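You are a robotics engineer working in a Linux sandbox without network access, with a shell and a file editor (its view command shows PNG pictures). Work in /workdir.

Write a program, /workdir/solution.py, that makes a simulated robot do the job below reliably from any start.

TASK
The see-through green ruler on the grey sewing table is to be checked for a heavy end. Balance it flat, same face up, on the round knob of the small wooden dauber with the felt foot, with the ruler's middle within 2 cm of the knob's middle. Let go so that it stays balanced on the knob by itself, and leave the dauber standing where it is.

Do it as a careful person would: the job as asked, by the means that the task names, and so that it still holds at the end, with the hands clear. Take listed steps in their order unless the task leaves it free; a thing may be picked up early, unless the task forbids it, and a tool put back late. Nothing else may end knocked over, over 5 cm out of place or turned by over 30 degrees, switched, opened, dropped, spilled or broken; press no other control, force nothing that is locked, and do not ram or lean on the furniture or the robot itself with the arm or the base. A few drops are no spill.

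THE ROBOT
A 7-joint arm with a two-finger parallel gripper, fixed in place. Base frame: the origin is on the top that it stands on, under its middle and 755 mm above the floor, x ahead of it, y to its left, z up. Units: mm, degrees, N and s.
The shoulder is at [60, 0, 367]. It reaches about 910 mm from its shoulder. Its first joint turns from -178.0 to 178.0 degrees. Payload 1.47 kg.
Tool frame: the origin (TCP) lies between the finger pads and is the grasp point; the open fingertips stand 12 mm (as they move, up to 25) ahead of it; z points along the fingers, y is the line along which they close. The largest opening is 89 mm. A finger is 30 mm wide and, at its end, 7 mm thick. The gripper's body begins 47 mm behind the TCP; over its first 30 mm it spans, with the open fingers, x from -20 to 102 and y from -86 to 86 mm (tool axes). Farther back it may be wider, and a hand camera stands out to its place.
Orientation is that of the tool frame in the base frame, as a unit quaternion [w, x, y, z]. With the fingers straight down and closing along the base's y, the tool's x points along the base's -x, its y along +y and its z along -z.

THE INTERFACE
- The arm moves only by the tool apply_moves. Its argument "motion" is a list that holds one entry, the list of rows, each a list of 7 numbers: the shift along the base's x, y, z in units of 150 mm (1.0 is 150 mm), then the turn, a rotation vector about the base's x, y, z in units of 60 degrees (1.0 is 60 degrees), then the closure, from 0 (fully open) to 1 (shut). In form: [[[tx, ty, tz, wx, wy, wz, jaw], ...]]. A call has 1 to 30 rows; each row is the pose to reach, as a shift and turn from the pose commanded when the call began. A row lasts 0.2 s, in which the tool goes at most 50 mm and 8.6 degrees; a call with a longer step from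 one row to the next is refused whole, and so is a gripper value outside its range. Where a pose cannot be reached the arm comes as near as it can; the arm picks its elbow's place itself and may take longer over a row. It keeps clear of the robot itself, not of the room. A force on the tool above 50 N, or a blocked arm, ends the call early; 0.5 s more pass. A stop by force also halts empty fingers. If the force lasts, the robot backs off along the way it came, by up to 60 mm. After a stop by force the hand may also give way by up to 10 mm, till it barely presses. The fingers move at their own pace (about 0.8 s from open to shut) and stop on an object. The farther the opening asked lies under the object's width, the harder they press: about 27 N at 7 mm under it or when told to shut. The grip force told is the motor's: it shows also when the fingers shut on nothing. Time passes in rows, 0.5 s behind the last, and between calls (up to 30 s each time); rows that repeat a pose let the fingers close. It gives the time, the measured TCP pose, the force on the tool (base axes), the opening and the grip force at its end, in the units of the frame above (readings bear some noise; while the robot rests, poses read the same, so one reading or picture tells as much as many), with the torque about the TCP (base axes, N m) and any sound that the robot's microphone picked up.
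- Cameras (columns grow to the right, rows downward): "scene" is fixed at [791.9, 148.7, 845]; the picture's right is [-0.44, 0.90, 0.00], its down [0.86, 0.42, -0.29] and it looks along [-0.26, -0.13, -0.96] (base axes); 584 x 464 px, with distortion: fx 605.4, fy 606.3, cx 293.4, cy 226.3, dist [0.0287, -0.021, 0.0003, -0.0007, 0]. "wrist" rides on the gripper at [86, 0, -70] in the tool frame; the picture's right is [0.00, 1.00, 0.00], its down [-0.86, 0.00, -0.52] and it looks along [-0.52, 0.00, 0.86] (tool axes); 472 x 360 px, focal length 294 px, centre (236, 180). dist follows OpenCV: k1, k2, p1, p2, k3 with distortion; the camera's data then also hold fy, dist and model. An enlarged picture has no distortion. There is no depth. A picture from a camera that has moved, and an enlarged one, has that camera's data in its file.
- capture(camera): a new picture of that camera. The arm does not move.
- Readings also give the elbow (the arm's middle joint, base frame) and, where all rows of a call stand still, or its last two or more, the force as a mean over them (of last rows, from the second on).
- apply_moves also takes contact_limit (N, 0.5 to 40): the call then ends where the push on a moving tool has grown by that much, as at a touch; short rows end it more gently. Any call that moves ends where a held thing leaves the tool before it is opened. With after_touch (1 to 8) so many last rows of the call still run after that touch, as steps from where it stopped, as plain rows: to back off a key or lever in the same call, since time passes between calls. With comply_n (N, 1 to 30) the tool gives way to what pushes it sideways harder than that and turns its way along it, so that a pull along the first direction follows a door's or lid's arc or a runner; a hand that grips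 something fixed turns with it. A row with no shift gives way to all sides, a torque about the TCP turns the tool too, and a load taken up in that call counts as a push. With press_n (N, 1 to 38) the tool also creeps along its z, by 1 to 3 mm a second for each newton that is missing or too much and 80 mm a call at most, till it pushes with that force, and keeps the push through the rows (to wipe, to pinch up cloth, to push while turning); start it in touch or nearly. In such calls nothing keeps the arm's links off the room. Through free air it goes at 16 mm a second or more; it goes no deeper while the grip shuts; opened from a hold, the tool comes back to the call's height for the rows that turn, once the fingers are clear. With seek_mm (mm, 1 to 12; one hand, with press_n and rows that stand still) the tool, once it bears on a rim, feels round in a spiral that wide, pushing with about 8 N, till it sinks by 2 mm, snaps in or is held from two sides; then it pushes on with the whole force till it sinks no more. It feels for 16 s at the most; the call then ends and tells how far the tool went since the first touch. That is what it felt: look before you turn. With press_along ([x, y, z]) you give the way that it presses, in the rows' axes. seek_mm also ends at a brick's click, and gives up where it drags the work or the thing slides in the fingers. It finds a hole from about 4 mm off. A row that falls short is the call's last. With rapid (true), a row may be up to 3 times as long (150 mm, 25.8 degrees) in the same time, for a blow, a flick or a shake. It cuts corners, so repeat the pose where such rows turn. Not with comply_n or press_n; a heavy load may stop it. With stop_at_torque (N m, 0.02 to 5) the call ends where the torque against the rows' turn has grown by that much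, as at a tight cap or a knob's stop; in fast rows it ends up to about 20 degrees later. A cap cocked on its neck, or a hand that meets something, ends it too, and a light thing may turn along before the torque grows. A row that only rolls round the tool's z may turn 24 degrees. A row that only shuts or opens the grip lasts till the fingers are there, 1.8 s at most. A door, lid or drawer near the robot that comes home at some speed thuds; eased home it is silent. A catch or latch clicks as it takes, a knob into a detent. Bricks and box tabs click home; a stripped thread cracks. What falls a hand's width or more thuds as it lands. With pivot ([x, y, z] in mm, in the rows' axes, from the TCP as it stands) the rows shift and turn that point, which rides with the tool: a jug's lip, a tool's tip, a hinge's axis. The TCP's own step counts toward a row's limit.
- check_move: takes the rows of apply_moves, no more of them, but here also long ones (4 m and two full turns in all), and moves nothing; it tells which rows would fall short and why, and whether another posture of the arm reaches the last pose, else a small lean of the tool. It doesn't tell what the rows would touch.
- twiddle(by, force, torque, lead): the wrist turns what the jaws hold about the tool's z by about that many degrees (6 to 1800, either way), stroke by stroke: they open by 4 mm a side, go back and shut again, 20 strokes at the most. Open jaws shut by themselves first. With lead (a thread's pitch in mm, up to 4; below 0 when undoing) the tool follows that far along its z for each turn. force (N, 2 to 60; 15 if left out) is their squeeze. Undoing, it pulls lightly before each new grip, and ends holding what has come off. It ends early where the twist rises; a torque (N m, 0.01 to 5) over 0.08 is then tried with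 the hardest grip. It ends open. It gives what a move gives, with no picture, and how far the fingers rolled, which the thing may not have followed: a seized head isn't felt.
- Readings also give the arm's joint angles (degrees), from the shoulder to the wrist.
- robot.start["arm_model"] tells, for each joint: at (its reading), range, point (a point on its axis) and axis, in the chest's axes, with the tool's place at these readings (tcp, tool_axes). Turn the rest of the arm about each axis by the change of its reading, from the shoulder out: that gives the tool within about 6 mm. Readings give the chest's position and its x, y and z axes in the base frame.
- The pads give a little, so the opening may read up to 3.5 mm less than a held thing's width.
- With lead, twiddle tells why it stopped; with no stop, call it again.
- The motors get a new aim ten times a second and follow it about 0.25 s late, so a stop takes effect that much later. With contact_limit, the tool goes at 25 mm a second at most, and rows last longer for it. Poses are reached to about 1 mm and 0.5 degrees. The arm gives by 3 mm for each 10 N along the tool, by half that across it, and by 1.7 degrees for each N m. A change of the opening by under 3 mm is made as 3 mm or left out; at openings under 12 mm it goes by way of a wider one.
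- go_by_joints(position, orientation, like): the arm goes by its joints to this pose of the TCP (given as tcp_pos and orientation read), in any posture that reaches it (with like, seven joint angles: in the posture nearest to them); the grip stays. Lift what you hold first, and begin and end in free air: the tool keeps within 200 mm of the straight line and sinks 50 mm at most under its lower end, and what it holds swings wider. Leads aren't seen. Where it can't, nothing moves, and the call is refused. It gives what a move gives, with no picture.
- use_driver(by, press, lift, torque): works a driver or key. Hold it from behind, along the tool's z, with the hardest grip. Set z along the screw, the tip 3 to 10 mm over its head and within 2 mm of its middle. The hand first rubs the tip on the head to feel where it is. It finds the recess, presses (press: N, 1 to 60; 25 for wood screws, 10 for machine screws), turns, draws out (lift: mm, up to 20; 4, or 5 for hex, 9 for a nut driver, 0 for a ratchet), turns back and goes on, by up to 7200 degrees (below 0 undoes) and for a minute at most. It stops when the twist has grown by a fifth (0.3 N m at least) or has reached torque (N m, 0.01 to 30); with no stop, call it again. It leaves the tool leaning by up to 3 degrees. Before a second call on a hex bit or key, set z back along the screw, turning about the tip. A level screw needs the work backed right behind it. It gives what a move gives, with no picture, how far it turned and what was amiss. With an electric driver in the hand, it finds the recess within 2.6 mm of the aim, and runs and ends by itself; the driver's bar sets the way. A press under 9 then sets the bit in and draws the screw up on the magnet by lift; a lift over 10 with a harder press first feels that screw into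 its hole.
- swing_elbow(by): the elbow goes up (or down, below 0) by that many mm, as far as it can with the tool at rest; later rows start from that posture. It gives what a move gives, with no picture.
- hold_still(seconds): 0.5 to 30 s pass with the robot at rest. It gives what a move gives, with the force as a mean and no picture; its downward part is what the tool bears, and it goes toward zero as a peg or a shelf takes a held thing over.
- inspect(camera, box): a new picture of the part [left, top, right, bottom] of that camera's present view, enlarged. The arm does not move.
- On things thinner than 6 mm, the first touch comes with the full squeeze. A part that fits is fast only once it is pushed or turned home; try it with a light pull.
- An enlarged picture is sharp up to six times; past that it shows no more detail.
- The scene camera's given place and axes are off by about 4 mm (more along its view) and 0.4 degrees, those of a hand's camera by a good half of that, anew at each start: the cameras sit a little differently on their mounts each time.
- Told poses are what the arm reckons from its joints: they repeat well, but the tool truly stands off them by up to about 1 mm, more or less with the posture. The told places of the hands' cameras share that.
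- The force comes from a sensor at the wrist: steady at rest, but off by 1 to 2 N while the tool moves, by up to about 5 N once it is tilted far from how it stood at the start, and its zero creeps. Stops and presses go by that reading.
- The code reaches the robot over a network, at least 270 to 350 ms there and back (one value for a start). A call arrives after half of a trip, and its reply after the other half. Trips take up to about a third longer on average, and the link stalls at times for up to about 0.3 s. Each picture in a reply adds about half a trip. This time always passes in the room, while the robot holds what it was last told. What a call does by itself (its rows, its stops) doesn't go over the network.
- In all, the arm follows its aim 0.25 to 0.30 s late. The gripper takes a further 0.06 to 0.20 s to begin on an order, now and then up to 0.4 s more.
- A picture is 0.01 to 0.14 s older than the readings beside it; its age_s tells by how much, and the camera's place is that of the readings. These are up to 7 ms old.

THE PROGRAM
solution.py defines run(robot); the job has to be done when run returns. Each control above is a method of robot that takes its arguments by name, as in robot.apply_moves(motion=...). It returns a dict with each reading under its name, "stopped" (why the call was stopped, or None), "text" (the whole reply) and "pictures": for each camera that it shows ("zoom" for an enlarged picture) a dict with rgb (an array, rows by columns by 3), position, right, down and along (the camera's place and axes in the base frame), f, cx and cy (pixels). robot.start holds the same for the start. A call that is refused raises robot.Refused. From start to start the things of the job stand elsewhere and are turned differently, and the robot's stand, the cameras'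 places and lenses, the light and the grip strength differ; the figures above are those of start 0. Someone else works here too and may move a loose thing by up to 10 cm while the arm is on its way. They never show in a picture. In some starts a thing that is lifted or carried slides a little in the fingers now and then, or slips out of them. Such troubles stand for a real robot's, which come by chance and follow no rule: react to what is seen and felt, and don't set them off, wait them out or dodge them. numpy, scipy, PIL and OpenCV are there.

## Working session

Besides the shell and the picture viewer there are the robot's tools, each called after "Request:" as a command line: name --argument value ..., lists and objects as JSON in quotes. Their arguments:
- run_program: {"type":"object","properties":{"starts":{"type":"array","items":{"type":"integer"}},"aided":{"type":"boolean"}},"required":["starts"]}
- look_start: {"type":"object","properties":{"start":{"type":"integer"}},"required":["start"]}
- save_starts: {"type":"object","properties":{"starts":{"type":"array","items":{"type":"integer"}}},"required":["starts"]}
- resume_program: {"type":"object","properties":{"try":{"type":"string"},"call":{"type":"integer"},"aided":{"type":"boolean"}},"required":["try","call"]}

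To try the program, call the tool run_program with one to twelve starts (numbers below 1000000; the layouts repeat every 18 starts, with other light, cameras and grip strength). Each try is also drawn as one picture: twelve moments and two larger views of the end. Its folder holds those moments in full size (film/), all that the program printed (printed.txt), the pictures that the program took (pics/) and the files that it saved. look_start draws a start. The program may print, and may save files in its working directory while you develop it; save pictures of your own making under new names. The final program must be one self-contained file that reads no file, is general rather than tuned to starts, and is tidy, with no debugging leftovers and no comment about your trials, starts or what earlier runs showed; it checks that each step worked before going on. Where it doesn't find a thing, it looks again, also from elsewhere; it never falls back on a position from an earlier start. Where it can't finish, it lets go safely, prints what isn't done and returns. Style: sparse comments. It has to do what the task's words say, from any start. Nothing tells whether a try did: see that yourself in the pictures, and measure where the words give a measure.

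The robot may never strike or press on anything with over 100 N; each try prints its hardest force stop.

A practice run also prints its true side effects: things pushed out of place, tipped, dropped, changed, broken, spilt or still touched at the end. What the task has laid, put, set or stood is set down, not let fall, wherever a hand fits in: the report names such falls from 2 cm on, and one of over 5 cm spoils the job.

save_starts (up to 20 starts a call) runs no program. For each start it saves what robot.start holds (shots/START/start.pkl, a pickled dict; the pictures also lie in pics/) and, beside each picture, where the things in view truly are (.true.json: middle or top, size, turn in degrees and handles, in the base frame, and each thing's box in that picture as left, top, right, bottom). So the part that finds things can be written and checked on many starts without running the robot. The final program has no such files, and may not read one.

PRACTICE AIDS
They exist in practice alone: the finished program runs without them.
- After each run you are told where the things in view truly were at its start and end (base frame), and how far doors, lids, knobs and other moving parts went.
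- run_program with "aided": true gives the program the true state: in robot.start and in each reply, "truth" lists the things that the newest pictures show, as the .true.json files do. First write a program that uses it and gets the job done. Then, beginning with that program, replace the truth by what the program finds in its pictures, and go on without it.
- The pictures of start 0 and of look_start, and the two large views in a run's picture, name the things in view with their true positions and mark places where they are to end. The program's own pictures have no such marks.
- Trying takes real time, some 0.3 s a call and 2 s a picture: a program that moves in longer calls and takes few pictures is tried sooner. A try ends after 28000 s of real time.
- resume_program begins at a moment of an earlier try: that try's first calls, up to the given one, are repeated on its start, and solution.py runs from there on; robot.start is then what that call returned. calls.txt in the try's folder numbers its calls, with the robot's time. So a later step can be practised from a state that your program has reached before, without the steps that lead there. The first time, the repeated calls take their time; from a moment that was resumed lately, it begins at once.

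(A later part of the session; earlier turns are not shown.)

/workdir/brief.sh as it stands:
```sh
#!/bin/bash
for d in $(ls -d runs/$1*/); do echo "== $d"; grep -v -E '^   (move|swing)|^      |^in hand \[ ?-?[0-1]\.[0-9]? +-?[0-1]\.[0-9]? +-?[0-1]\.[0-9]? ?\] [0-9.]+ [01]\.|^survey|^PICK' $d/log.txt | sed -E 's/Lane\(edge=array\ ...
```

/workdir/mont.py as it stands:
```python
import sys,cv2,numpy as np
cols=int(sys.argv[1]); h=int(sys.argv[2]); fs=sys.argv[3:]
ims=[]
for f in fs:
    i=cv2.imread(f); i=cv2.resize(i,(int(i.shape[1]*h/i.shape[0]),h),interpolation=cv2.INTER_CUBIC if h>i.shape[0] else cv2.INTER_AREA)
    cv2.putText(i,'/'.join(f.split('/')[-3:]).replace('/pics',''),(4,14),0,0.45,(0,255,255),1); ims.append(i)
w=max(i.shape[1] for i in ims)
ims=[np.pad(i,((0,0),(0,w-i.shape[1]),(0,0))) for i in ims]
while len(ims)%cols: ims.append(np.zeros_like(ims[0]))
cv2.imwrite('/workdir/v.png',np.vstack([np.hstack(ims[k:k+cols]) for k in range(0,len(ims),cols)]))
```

```bash
cd /workdir && ./brief.sh 015
```

```text
== runs/015_start1/
locate [718.9 -87.3 -37.1] 82.0 0.8 [20 20] [10 10] 1.0
settled -39.1 [731.4 253.4 -39.1] edge 619 90.0 room=84) 90.0
SLIDE to [657.4 -87.3 -39.1] 90.0
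TROUBLE the ruler has moved
locate [668.1 -59.6 -36.6] 83.0 2.1 [15 20] [10  8] 1.0
locate [668.  -53.  -36.8] 82.4 0.5 [20 20] [10 10] 1.0
low [667.5 -53.4 -36.5] 82.4 0.4 [15 15] [10  0] 1.0
TROUBLE the ruler left the fingers
locate [670.  -15.8 -36.7] 91.3 0.4 [20 20] [10 10] 1.0
low [669.4 -16.1 -36.7] 91.3 0.2 [15 15] [10  0] 1.0
in hand [2.1 0.3 0.1] 89.5 0.4 [15 15] [10  0] 1.0
PLACE [730.9 253.9 -38.7] 89.9
set True [-0.6  0.5 -0.7] 62.0
locate [730.7 254.5  24.5] 89.5 1.0 [20 20] [10 10] 1.0
== runs/015_start13/
locate [ 731.9 -127.2  -34.4] 82.2 1.2 [20 20] [10 10] 1.0
settled -36.4 [779.3 251.1 -36.4] edge 667 90.0 room=82) 60.0
SLIDE to [703.3 -22.2 -36.4] 90.0
locate [703.  -21.  -34.4] 89.0 0.3 [20 20] [10 10] 1.0
low [702.8 -21.4 -34.2] 89.0 0.3 [15 15] [10  0] 1.0
PLACE [781.3 249.1 -36.2] 90.5
set True [ 0.2  1.2 -0.3] 61.9
locate [780.7 249.9  26.7] 59.8 0.8 [20 20] [10 10] 1.0
== runs/015_start17/
locate [ 685.1 -245.9  -33.1] 82.3 1.2 [20 20] [10 10] 1.0
settled -35.1 [728.3 247.5 -35.1] edge 616 90.0 room=82) 90.0
SLIDE to [652.3 -95.9 -35.1] 90.0
TROUBLE the ruler has moved
locate [ 657.2 -294.1  -34.9] 81.3 0.1 [19 20] [10  0] 1.0
locate [ 657.8 -294.2  -33.2] 81.5 1.0 [20 20] [10 10] 1.0
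SLIDE to [652.3 -84.2 -35.1] 90.0
locate [649.3 -88.3 -33.3] 89.7 0.5 [20 20] [10 10] 1.0
low [649.2 -87.7 -33.7] 89.7 0.3 [16 16] [10  0] 1.0
PLACE [727.8 249.  -35.7] 89.8
set True [ 0.5 -0.1 -0.4] 62.1
locate [728.8 248.5  27.7] 89.7 1.1 [20 20] [10 10] 1.0
== runs/015_start2/
locate [656.3 -32.9 -36.3] 82.0 0.3 [20 20] [10 10] 1.0
settled -38.3 [733.8 247.6 -38.3] edge 621 90.0 room=82) 90.0
low [655.7 -32.8 -36.2] 82.0 0.4 [16 16] [10  0] 1.0
in hand [ 3.5 -0.4 -0.9] 82.0 0.5 [15 15] [10  0] 1.0
in hand [ 3.6  0.6 -0.3] 90.2 0.3 [15 15] [10  0] 1.0
in hand [ 3.7 -0.5  0.3] 89.6 0.5 [15 15] [10  0] 1.0
PLACE [732.8 248.6 -38.2] 90.0
in hand [ 3.9 -0.6  0.3] 89.5 0.4 [15 15] [10  0] 1.0
in hand [ 3.5  0.1 -0.5] 89.5 0.4 [15 15] [10  0] 1.0
set True [ 0.1  0.9 -0.4] 62.1
locate [733.8 250.   25. ] 89.6 1.0 [20 20] [10 10] 1.0
== runs/015_start20/
locate [650.6 -30.1 -35.3] 82.0 0.4 [20 20] [10 10] 1.0
settled -37.3 [727.1 250.7 -37.3] edge 615 90.0 room=82) 90.0
low [650.6 -30.1 -35.9] 82.1 0.2 [16 16] [10  0] 1.0
TROUBLE the ruler left the fingers
locate [652.6 160.9 -36.1] 90.7 0.4 [20 20] [10 10] 1.0
low [652.7 160.9 -35.6] 90.6 0.1 [16 16] [10  0] 1.0
TROUBLE the ruler left the fingers
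locate [652.7 161.1 -35.7] 90.7 0.5 [20 20] [10 10] 1.0
SLIDE to [657.1 205.7 -37.3] 90.0
locate [657.3 204.2 -35.9] 90.1 0.4 [20 20] [10 10] 1.0
low [657.5 204.  -35.5] 90.1 0.1 [15 15] [10  0] 1.0
PLACE [727.6 250.7 -37.5] 90.1
in hand [-3.4  0.5 -7.5] 90.6 0.3 [15 15] [10  0] 1.0
TROUBLE the ruler left the fingers
locate [727.  251.4  26.2] 90.6 0.3 [14 20] [8 9] 1.0
== runs/015_start27/
locate [ 711.7 -227.8  -35. ] 82.3 0.6 [20 20] [10 10] 1.0
settled -37.0 [730.8 248.9 -37. ] edge 618 90.0 room=82) 90.0
SLIDE to [654.8 -92.8 -37. ] 90.0
locate [658.9 -92.4 -34.7] 90.2 0.3 [20 20] [10 10] 1.0
low [658.9 -92.5 -34.6] 90.2 0.1 [15 15] [10  0] 1.0
in hand [ 2.5  0.5 -0.3] 90.3 0.4 [15 15] [10  0] 1.0
in hand [ 2.2  0.6 -0.6] 89.7 0.8 [15 15] [10  0] 1.0
in hand [2.4 0.2 0.4] 89.5 0.4 [15 15] [10  0] 1.0
PLACE [732.3 248.9 -36.6] 89.7
in hand [ 2.2  1.2 -1.1] 89.7 0.2 [15 15] [10  0] 1.0
set True [-0.3  0.9 -0.9] 62.1
locate [732.  250.1  26.5] 89.7 0.8 [20 20] [10 10] 1.0
== runs/015_start32/
locate [ 662.2 -106.7  -32. ] 82.2 0.5 [20 20] [10 10] 1.0
settled -34.0 [729.8 249.7 -34. ] edge 617 90.0 room=82) 90.0
low [ 662.1 -106.7  -32. ] 82.2 0.1 [16 16] [10  0] 1.0
PLACE [729.8 250.7 -34. ] 90.1
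set True [-0.2  0.6 -0.5] 62.1
locate [730.2 251.4  29.3] 90.0 1.1 [20 20] [10 10] 1.0
== runs/015_start4/
locate [731.6 -36.  -35.8] 81.8 0.6 [20 20] [10 10] 1.0
settled -37.8 [777.5 249.8 -37.8] edge 665 90.0 room=82) 60.0
low [731.9 -35.7 -35.5] 81.8 0.1 [16 16] [10  0] 1.0
TROUBLE the ruler left the fingers
locate [731.9 -34.9 -35.6] 81.8 0.5 [20 20] [10 10] 1.0
low [732.  -34.9 -35.3] 81.8 0.2 [16 16] [10  0] 1.0
TROUBLE the ruler left the fingers
locate [702.3 -34.2 -35.8] 89.1 0.7 [20 20] [10 10] 1.0
low [702.3 -34.1 -35.7] 89.1 0.1 [16 16] [10  0] 1.0
TROUBLE the ruler left the fingers
locate [703.4  30.2 -36.1] 89.0 0.6 [20 20] [10 10] 1.0
low [703.6  30.7 -35.6] 89.0 0.2 [16 16] [10  0] 1.0
TROUBLE the ruler left the fingers
locate [699.9 122.5 -36.5] 89.6 0.0 [18 18] [10  0] 1.0
locate [700.1 123.1 -35.8] 89.6 0.6 [20 20] [10 10] 1.0
low [700.2 122.9 -35.6] 89.6 0.1 [16 16] [10  0] 1.0
in hand [  6.   -0.1 -61.5] 58.0 1.1 [20 19] [10  0] 1.0
TROUBLE the ruler sits badly in the fingers
locate [705.2 242.8 -35.4] 57.7 1.6 [19 20] [10  3] 1.0
low [705.1 242.5 -35.5] 57.9 0.3 [14 16] [10  0] 1.0
TROUBLE the ruler left the fingers
locate [705.3 242.5 -36.1] 57.8 0.7 [19 20] [10  1] 1.0
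low [705.5 242.4 -35.6] 57.9 0.4 [14 16] [10  0] 1.0
in hand [-0.7  2.   0.5] 59.5 0.6 [15 15] [10  0] 1.0
PLACE [778.5 250.8 -37.6] 90.2
set True [ 0.5  0.1 -0.2] 62.1
locate [778.8 250.8  25.6] 59.7 1.2 [20 20] [10 10] 1.0
== runs/015_start6/
locate [ 727.2 -194.5  -34.5] 82.6 1.4 [20 20] [10 10] 1.0
settled -36.5 [726.7 250.1 -36.5] edge 615 90.3 room=82) 90.4
SLIDE to [653.3 -89.9 -36.5] 90.4
locate [650.4 -90.7 -35. ] 89.4 0.4 [20 20] [10 10] 1.0
low [650.3 -90.5 -35. ] 89.4 0.1 [16 16] [10  0] 1.0
PLACE [726.7 251.6 -37. ] 89.1
set True [ 0.5  0.2 -0.8] 61.8
locate [727.9 251.2  26. ] 90.2 1.2 [20 20] [10 10] 1.0
== runs/015_start9/
locate [ 713.6 -227.1  -29.9] 81.9 0.9 [20 20] [10 10] 1.0
settled -31.9 [729.3 250.6 -31.9] edge 617 90.0 room=82) 90.0
SLIDE to [653.3 -92.1 -31.9] 90.0
locate [653.4 -92.3 -30.1] 89.9 0.2 [20 20] [10 10] 1.0
low [653.  -92.7 -29.8] 89.9 0.3 [15 15] [10  0] 1.0
TROUBLE the ruler left the fingers
locate [653.9 -66.6 -30.9] 90.7 0.3 [17 18] [10  0] 1.0
locate [654.  -66.3 -30.2] 90.8 0.2 [20 20] [10 10] 1.0
low [653.7 -66.1 -29.9] 90.8 0.3 [16 16] [10  0] 1.0
PLACE [728.8 250.6 -31.9] 89.6
set True [ 0.3  0.4 -0.3] 62.0
locate [729.5 251.4  31.5] 89.7 0.8 [20 20] [10 10] 1.0
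```

```bash
cd /workdir && sed -E 's/ el \[[^]]*\] q \[[^]]*\]//' runs/015_start20/log.txt | cut -c1-150 | sed -n '18,200p'; ls runs/015_start20/pics | grep png | tr '\n' ' '
```

```text
   move 31.2 [650.5 -29.6 -35.3] err [0.2 0.  0.5] F [-0.4 -0.6  1.8] w 50.0  
   move 32.3 [650.7 -29.6 -19.8] err [-0.5  0.3 -0.8] F [-0.3 -0.3 -0.3] w 50.0  
in hand [-1.5  0.1  0.1] 82.0 0.2 [15 15] [10  0] 1.0
   move 34.4 [651.1 -29.3 -19.8] err [-0.3 -0.3 -0.2] F [-0.4 -0.4 -0.3] w 50.0  
   move 37.8 [651.1 205.7 -19.8] err [  0.2 -14.5   0.2] F [-0.4 -0.6 -0.1] w 38.8 stopped in row 12: the held thing left the tool; t 
TROUBLE the ruler left the fingers
   move 39.4 [651.4 191.2  62.1] err [-1.   0.5 -0.4] F [-0.3  0.4 -0.1] w 38.8  
   move 41.1 [650.3 191.7  61.7] err [ 0.8 -0.3  0.3] F [-0.3 -0.1  0.1] w 88.8  
   swing 42.7 [651.4 191.2  79.1] err [-0.4 -0.  -0.6] F [-0.1  0.   0.1] w 88.8  
locate [652.6 160.9 -36.1] 90.7 0.4 [20 20] [10 10] 1.0
      print 164.2028
      fingers 100.0
PICK
   move 45.2 [652.6 160.9  13.9] err [0.1 0.6 0.8] F [-0.3  0.3  0. ] w 64.8  
   move 46.7 [652.6 160.9 -24.1] err [ 0.5 -0.5  0.8] F [ 0.  -0.3  0.3] w 65.2  
low [652.7 160.9 -35.6] 90.6 0.1 [16 16] [10  0] 1.0
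   move 48.6 [652.7 160.9 -31.6] err [ 3.8 -0.1  6.6] F [-1.5  0.  10.1] w 66.0  
   move 50.2 [656.5 160.8 -49.6] err [ 0.9 -0.1 24.3] F [-0.9 -0.3  0.9] w 64.8 stopped in row 3: the force on the tool changed by 
   move 51.5 [657.4 160.7 -23.1] err [-0.3 -0.5  0. ] F [ 0.  -0.1  0. ] w 64.8  
   move 53.6 [657.1 160.2 -23.1] err [ 0.2  0.2 -0. ] F [-0.1 -0.2  0.1] w 38.8  
TROUBLE the ruler left the fingers
   move 55.1 [657.2 160.4  62.4] err [-0.6  0.8 -0.4] F [-0.4 -0.3 -0.2] w 38.8  
   move 56.8 [656.6 161.2  62. ] err [ 0.5 -0.1  0.1] F [-0.3 -0.2  0. ] w 88.4  
   swing 58.5 [657.2 160.4  79.4] err [-0.3  1.  -0.5] F [-0.2  0.2  0. ] w 88.4  
locate [652.7 161.1 -35.7] 90.7 0.5 [20 20] [10 10] 1.0
      print 160.97052
SLIDE to [657.1 205.7 -37.3] 90.0
   swing 62.5 [647.7 161.1  81.3] err [0.3 0.3 0.5] F [-0.3 -0.3  0.1] w 88.4  
   move 63.8 [647.7 161.1  16.3] err [ 0.4 -0.3  0.6] F [ 0.3 -0.5  0.4] w 64.4  
   move 65.3 [647.7 161.1 -21.7] err [-0.7  0.2 -0.8] F [-0.1 -0.1  0. ] w 64.4  
   move 69.6 [647.  161.3 -45.7] err [ 0.7 -0.1 11.8] F [0.  0.  0.5] w 64.4 stopped in row 14: the force on the tool changed b 
   move 71.7 [652.1 205.7 -33.9] err [ 1.3 -1.2 -0.5] F [-0.1 -1.9  6. ] w 65.2  
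   move 73.4 [653.5 204.5  35.6] err [-1.7  0.8 -3.4] F [-0.1  0.   0.1] w 88.8  
   swing 76.8 [657.1 205.7  79.4] err [ 0.7 -0.4  0.3] F [-0.4 -0.2 -0.3] w 88.8  
locate [657.3 204.2 -35.9] 90.1 0.4 [20 20] [10 10] 1.0
      print 163.2674
      fingers 100.0
PICK
   move 79.2 [657.3 204.2  14.1] err [-0.7  0.  -0. ] F [-0.3 -0.3 -0.1] w 64.8  
   move 80.7 [657.3 204.2 -23.9] err [ 0.2  0.1 -0.2] F [-0.1 -0.2  0.1] w 64.8  
low [657.5 204.  -35.5] 90.1 0.1 [15 15] [10  0] 1.0
   move 82.6 [657.5 204.  -31.5] err [0.2 0.  0.4] F [ 0.  -0.1  0.1] w 64.8  
   move 85.2 [657.7 204.  -49.5] err [ 0.  -0.1 12.3] F [-0.5 -0.1  0.4] w 65.2 stopped in row 9: the force on the tool changed by 
   move 86.5 [657.7 203.9 -35. ] err [-0.1  0.  -0.3] F [-0.1 -0.5 -0.2] w 64.8  
   move 88.6 [657.6 203.9 -35.3] err [ 0.5 -0.4  0.6] F [-0.3 -0.7  2. ] w 50.0  
   move 89.9 [658.1 203.5 -19.7] err [-1.2  0.6 -1. ] F [-0.3  0.  -0.6] w 50.0  
in hand [-1.2  0.8 -0.2] 90.1 0.3 [15 15] [10  0] 1.0
   move 91.8 [661.1 205.7 -19.7] err [ 0.  -0.2  0.2] F [-0.5 -0.1 -0.8] w 50.0  
in hand [-1.5  1.  -0.4] 90.6 0.4 [15 15] [10  0] 1.0
   move 94.0 [661.1 205.5  33.3] err [-0.7 -0.   0. ] F [-0.2 -0.2 -0.7] w 50.0  
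in hand [-0.5  0.5 -0.4] 90.4 0.2 [15 15] [10  0] 1.0
PLACE [727.6 250.7 -37.5] 90.1
   move 96.8 [674.1 250.2  33.8] err [1.  0.8 0.7] F [-0.1 -0.1 -0.8] w 50.0  
   move 98.4 [728.1 250.2  33.8] err [ 0.4 -0.6 -0. ] F [-0.4 -0.2 -0.1] w 50.0  
in hand [-3.4  0.5 -7.5] 90.6 0.3 [15 15] [10  0] 1.0
   move 100.0 [731.  250.2  40.8] err [-2.4 -0.9 -7.4] F [ 0.  -0.1 -0.2] w 38.8 stopped in row 1: the held thing left the tool; th 
TROUBLE the ruler left the fingers
   move 101.2 [728.6 249.4  62.5] err [0.2 0.  0.3] F [-0.2 -0.1 -0.1] w 38.8  
   move 102.9 [728.8 249.4  62.7] err [-0.2  0.3 -0.1] F [-0.3 -0.4 -0.3] w 88.4  
   swing 106.8 [723.6 249.4  81.5] err [0.6 0.3 0.6] F [ 0.  -0.1  0. ] w 88.4  
locate [727.  251.4  26.2] 90.6 0.3 [14 20] [8 9] 1.0
      print 198.90765
000_scene.png 000_wrist.png 007_wrist.png 009_wrist.png 013_wrist.png 020_wrist.png 028_wrist.png 032_wrist.png 041_wrist.png 047_wrist.png 054_wrist.png 057_wrist.png 065_wrist.png 067_wrist.png 070_wrist.png 073_wrist.png 080_wrist.png 082_wrist.png 
```

```bash
cd /workdir && sed -E 's/ el \[[^]]*\] q \[[^]]*\]//' runs/015_start4/log.txt | cut -c1-150 | grep -v -E '^      ' | sed -n '8,130p' | grep -B3 -A3 -E 'TROUBLE'; python3 mont.py 4 330 $(ls runs/015_start20/pics/*wrist.png | sed -n '5,20p')
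```

```text
   move 22.1 [732.1 -36.2 -35.3] err [ 0.  -0.1 -0.3] F [-0.3  0.2  0.3] w 64.8  
   move 24.2 [732.1 -36.3 -35.6] err [ 0.7 -0.3  0.8] F [ 0.8 -0.1  2.2] w 50.0  
   move 25.6 [732.8 -36.6 -19.8] err [-1.3  0.9 -1. ] F [-0.5  0.1  0. ] w 38.9 stopped in row 1: the held thing left the tool; th 
TROUBLE the ruler left the fingers
   move 26.7 [731.5 -35.7  62.5] err [ -0.9  -0.3 -62.6] F [-0.6  0.4  0.1] w 38.9 stopped in row 1: the held thing left the tool; th 
   move 28.3 [ 7.306e+02 -3.600e+01 -1.000e-01] err [ 0.2 -0.2 -0. ] F [-0.3  0.   0.2] w 88.7  
   swing 30.5 [731.5 -35.7  79.5] err [ 0.5 -0.4  0.7] F [-0.4  0.   0. ] w 88.7  
--
   move 43.5 [731.9 -34.7 -19.8] err [ 0.3  0.3 -0.8] F [-0.5  0.2 -0.2] w 50.0  
in hand [-1.   0.6 -0.6] 81.8 0.1 [15 15] [10  0] 1.0
   move 45.9 [701.5 -34.4 -19.8] err [-0.3 -0.2  0.2] F [-0.4  0.   0.1] w 38.9 stopped in row 3: the held thing left the tool; th 
TROUBLE the ruler left the fingers
   move 47.4 [701.1 -34.6  62.7] err [-0.6 -0.4 -0.1] F [-0.1  0.  -0.5] w 38.9  
   move 49.0 [700.5 -35.   62.6] err [ 0.2 -0.1 -0.2] F [-0.3  0.  -0.2] w 88.7  
   swing 50.8 [701.1 -34.6  79.7] err [-0.  -0.2 -0.5] F [-0.5 -0.1 -0.2] w 88.7  
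--
in hand [-0.9  0.4  0. ] 89.1 0.1 [15 15] [10  0] 1.0
   move 65.3 [701.5 -33.7 -19.8] err [-0.2 -0.2  0.1] F [-0.2 -0.2 -0.2] w 50.0  
   move 67.3 [701.5 243.8 -19.8] err [-1.000e-01 -1.839e+02  6.000e-01] F [-0.4  0.2  0.1] w 38.9 stopped in row 5: the held thing left the tool; th 
TROUBLE the ruler left the fingers
   move 68.7 [701.4  59.9  62.3] err [-0.6 -0.5  0.4] F [-0.5  0.3 -0.1] w 38.9  
   move 70.4 [700.8  59.4  62.7] err [ 0.1  0.4 -0.2] F [-0.3  0.2 -0.1] w 88.7  
   swing 71.9 [701.4  59.9  79.3] err [-0.3 -0.5 -0.3] F [-0.4 -0.2  0.1] w 88.7  
--
in hand [-1.1 -0.2 -0.5] 89.1 0.3 [15 15] [10  0] 1.0
   move 86.6 [701.5  31.1 -19.9] err [ 0.  -0.2  0.3] F [-0.1  0.  -0.3] w 50.0  
   move 89.2 [701.5 243.8 -19.9] err [ -0.2 -60.4   0.6] F [-0.3  0.1  0.4] w 38.9 stopped in row 8: the held thing left the tool; th 
TROUBLE the ruler left the fingers
   move 90.8 [701.3 183.4  62.4] err [-0.3  0.1 -0. ] F [-0.3  0.3  0. ] w 38.9  
   move 92.5 [701.  183.5  62.4] err [ 0.1  0.  -0.2] F [-0.5  0.2  0. ] w 88.7  
   swing 94.1 [701.3 183.4  79.4] err [ 0.2 -0.4  0.8] F [-0.3  0.4  0.4] w 88.7  
--
in hand [-0.5  1.1  0. ] 60.0 0.3 [14 15] [10  0] 1.0
   move 117.8 [697.8 244.4  33.3] err [ 0.2 -1.  -0.4] F [ 0.3 -0.3  0.6] w 48.1  
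in hand [  6.   -0.1 -61.5] 58.0 1.1 [20 19] [10  0] 1.0
TROUBLE the ruler sits badly in the fingers
   move 119.3 [698.  243.4 -26.7] err [-0.3  0.3 55.1] F [0.1 0.4 0.1] w 38.9 stopped in row 1: the held thing left the tool; th 
   move 126.2 [697.6 243.7 -34.2] err [0.2 0.1 4.3] F [-0.2  0.2  0.3] w 38.9  
   move 127.6 [697.6 243.7 -34.2] err [1.4 0.1 2.9] F [-0.8 -0.1  5. ] w 39.2  
--
   move 144.0 [704.3 242.3 -35.2] err [ 0.3 -0.1 -0.2] F [-0.2  0.1  0.2] w 64.8  
   move 146.1 [704.6 242.2 -35.4] err [0.3 0.3 0.7] F [-0.1  0.1  1.6] w 50.0  
   move 147.3 [704.9 242.5 -19.7] err [-0.5 -0.2 -0.1] F [-0.5  0.3  0.1] w 45.2  
TROUBLE the ruler left the fingers
   move 148.1 [704.4 242.3  62.5] err [  0.8   0.3 -77.6] F [-0.4  0.4  0.4] w 38.9 stopped in row 1: the held thing left the tool; th 
   move 149.7 [705.2 242.7 -15.1] err [-0.3 -0.1 -0.4] F [-0.2  0.3  0. ] w 88.4  
   swing 151.5 [704.4 242.3  79.5] err [-0.   0.   0.4] F [-0.4  0.3  0. ] w 88.4  
```

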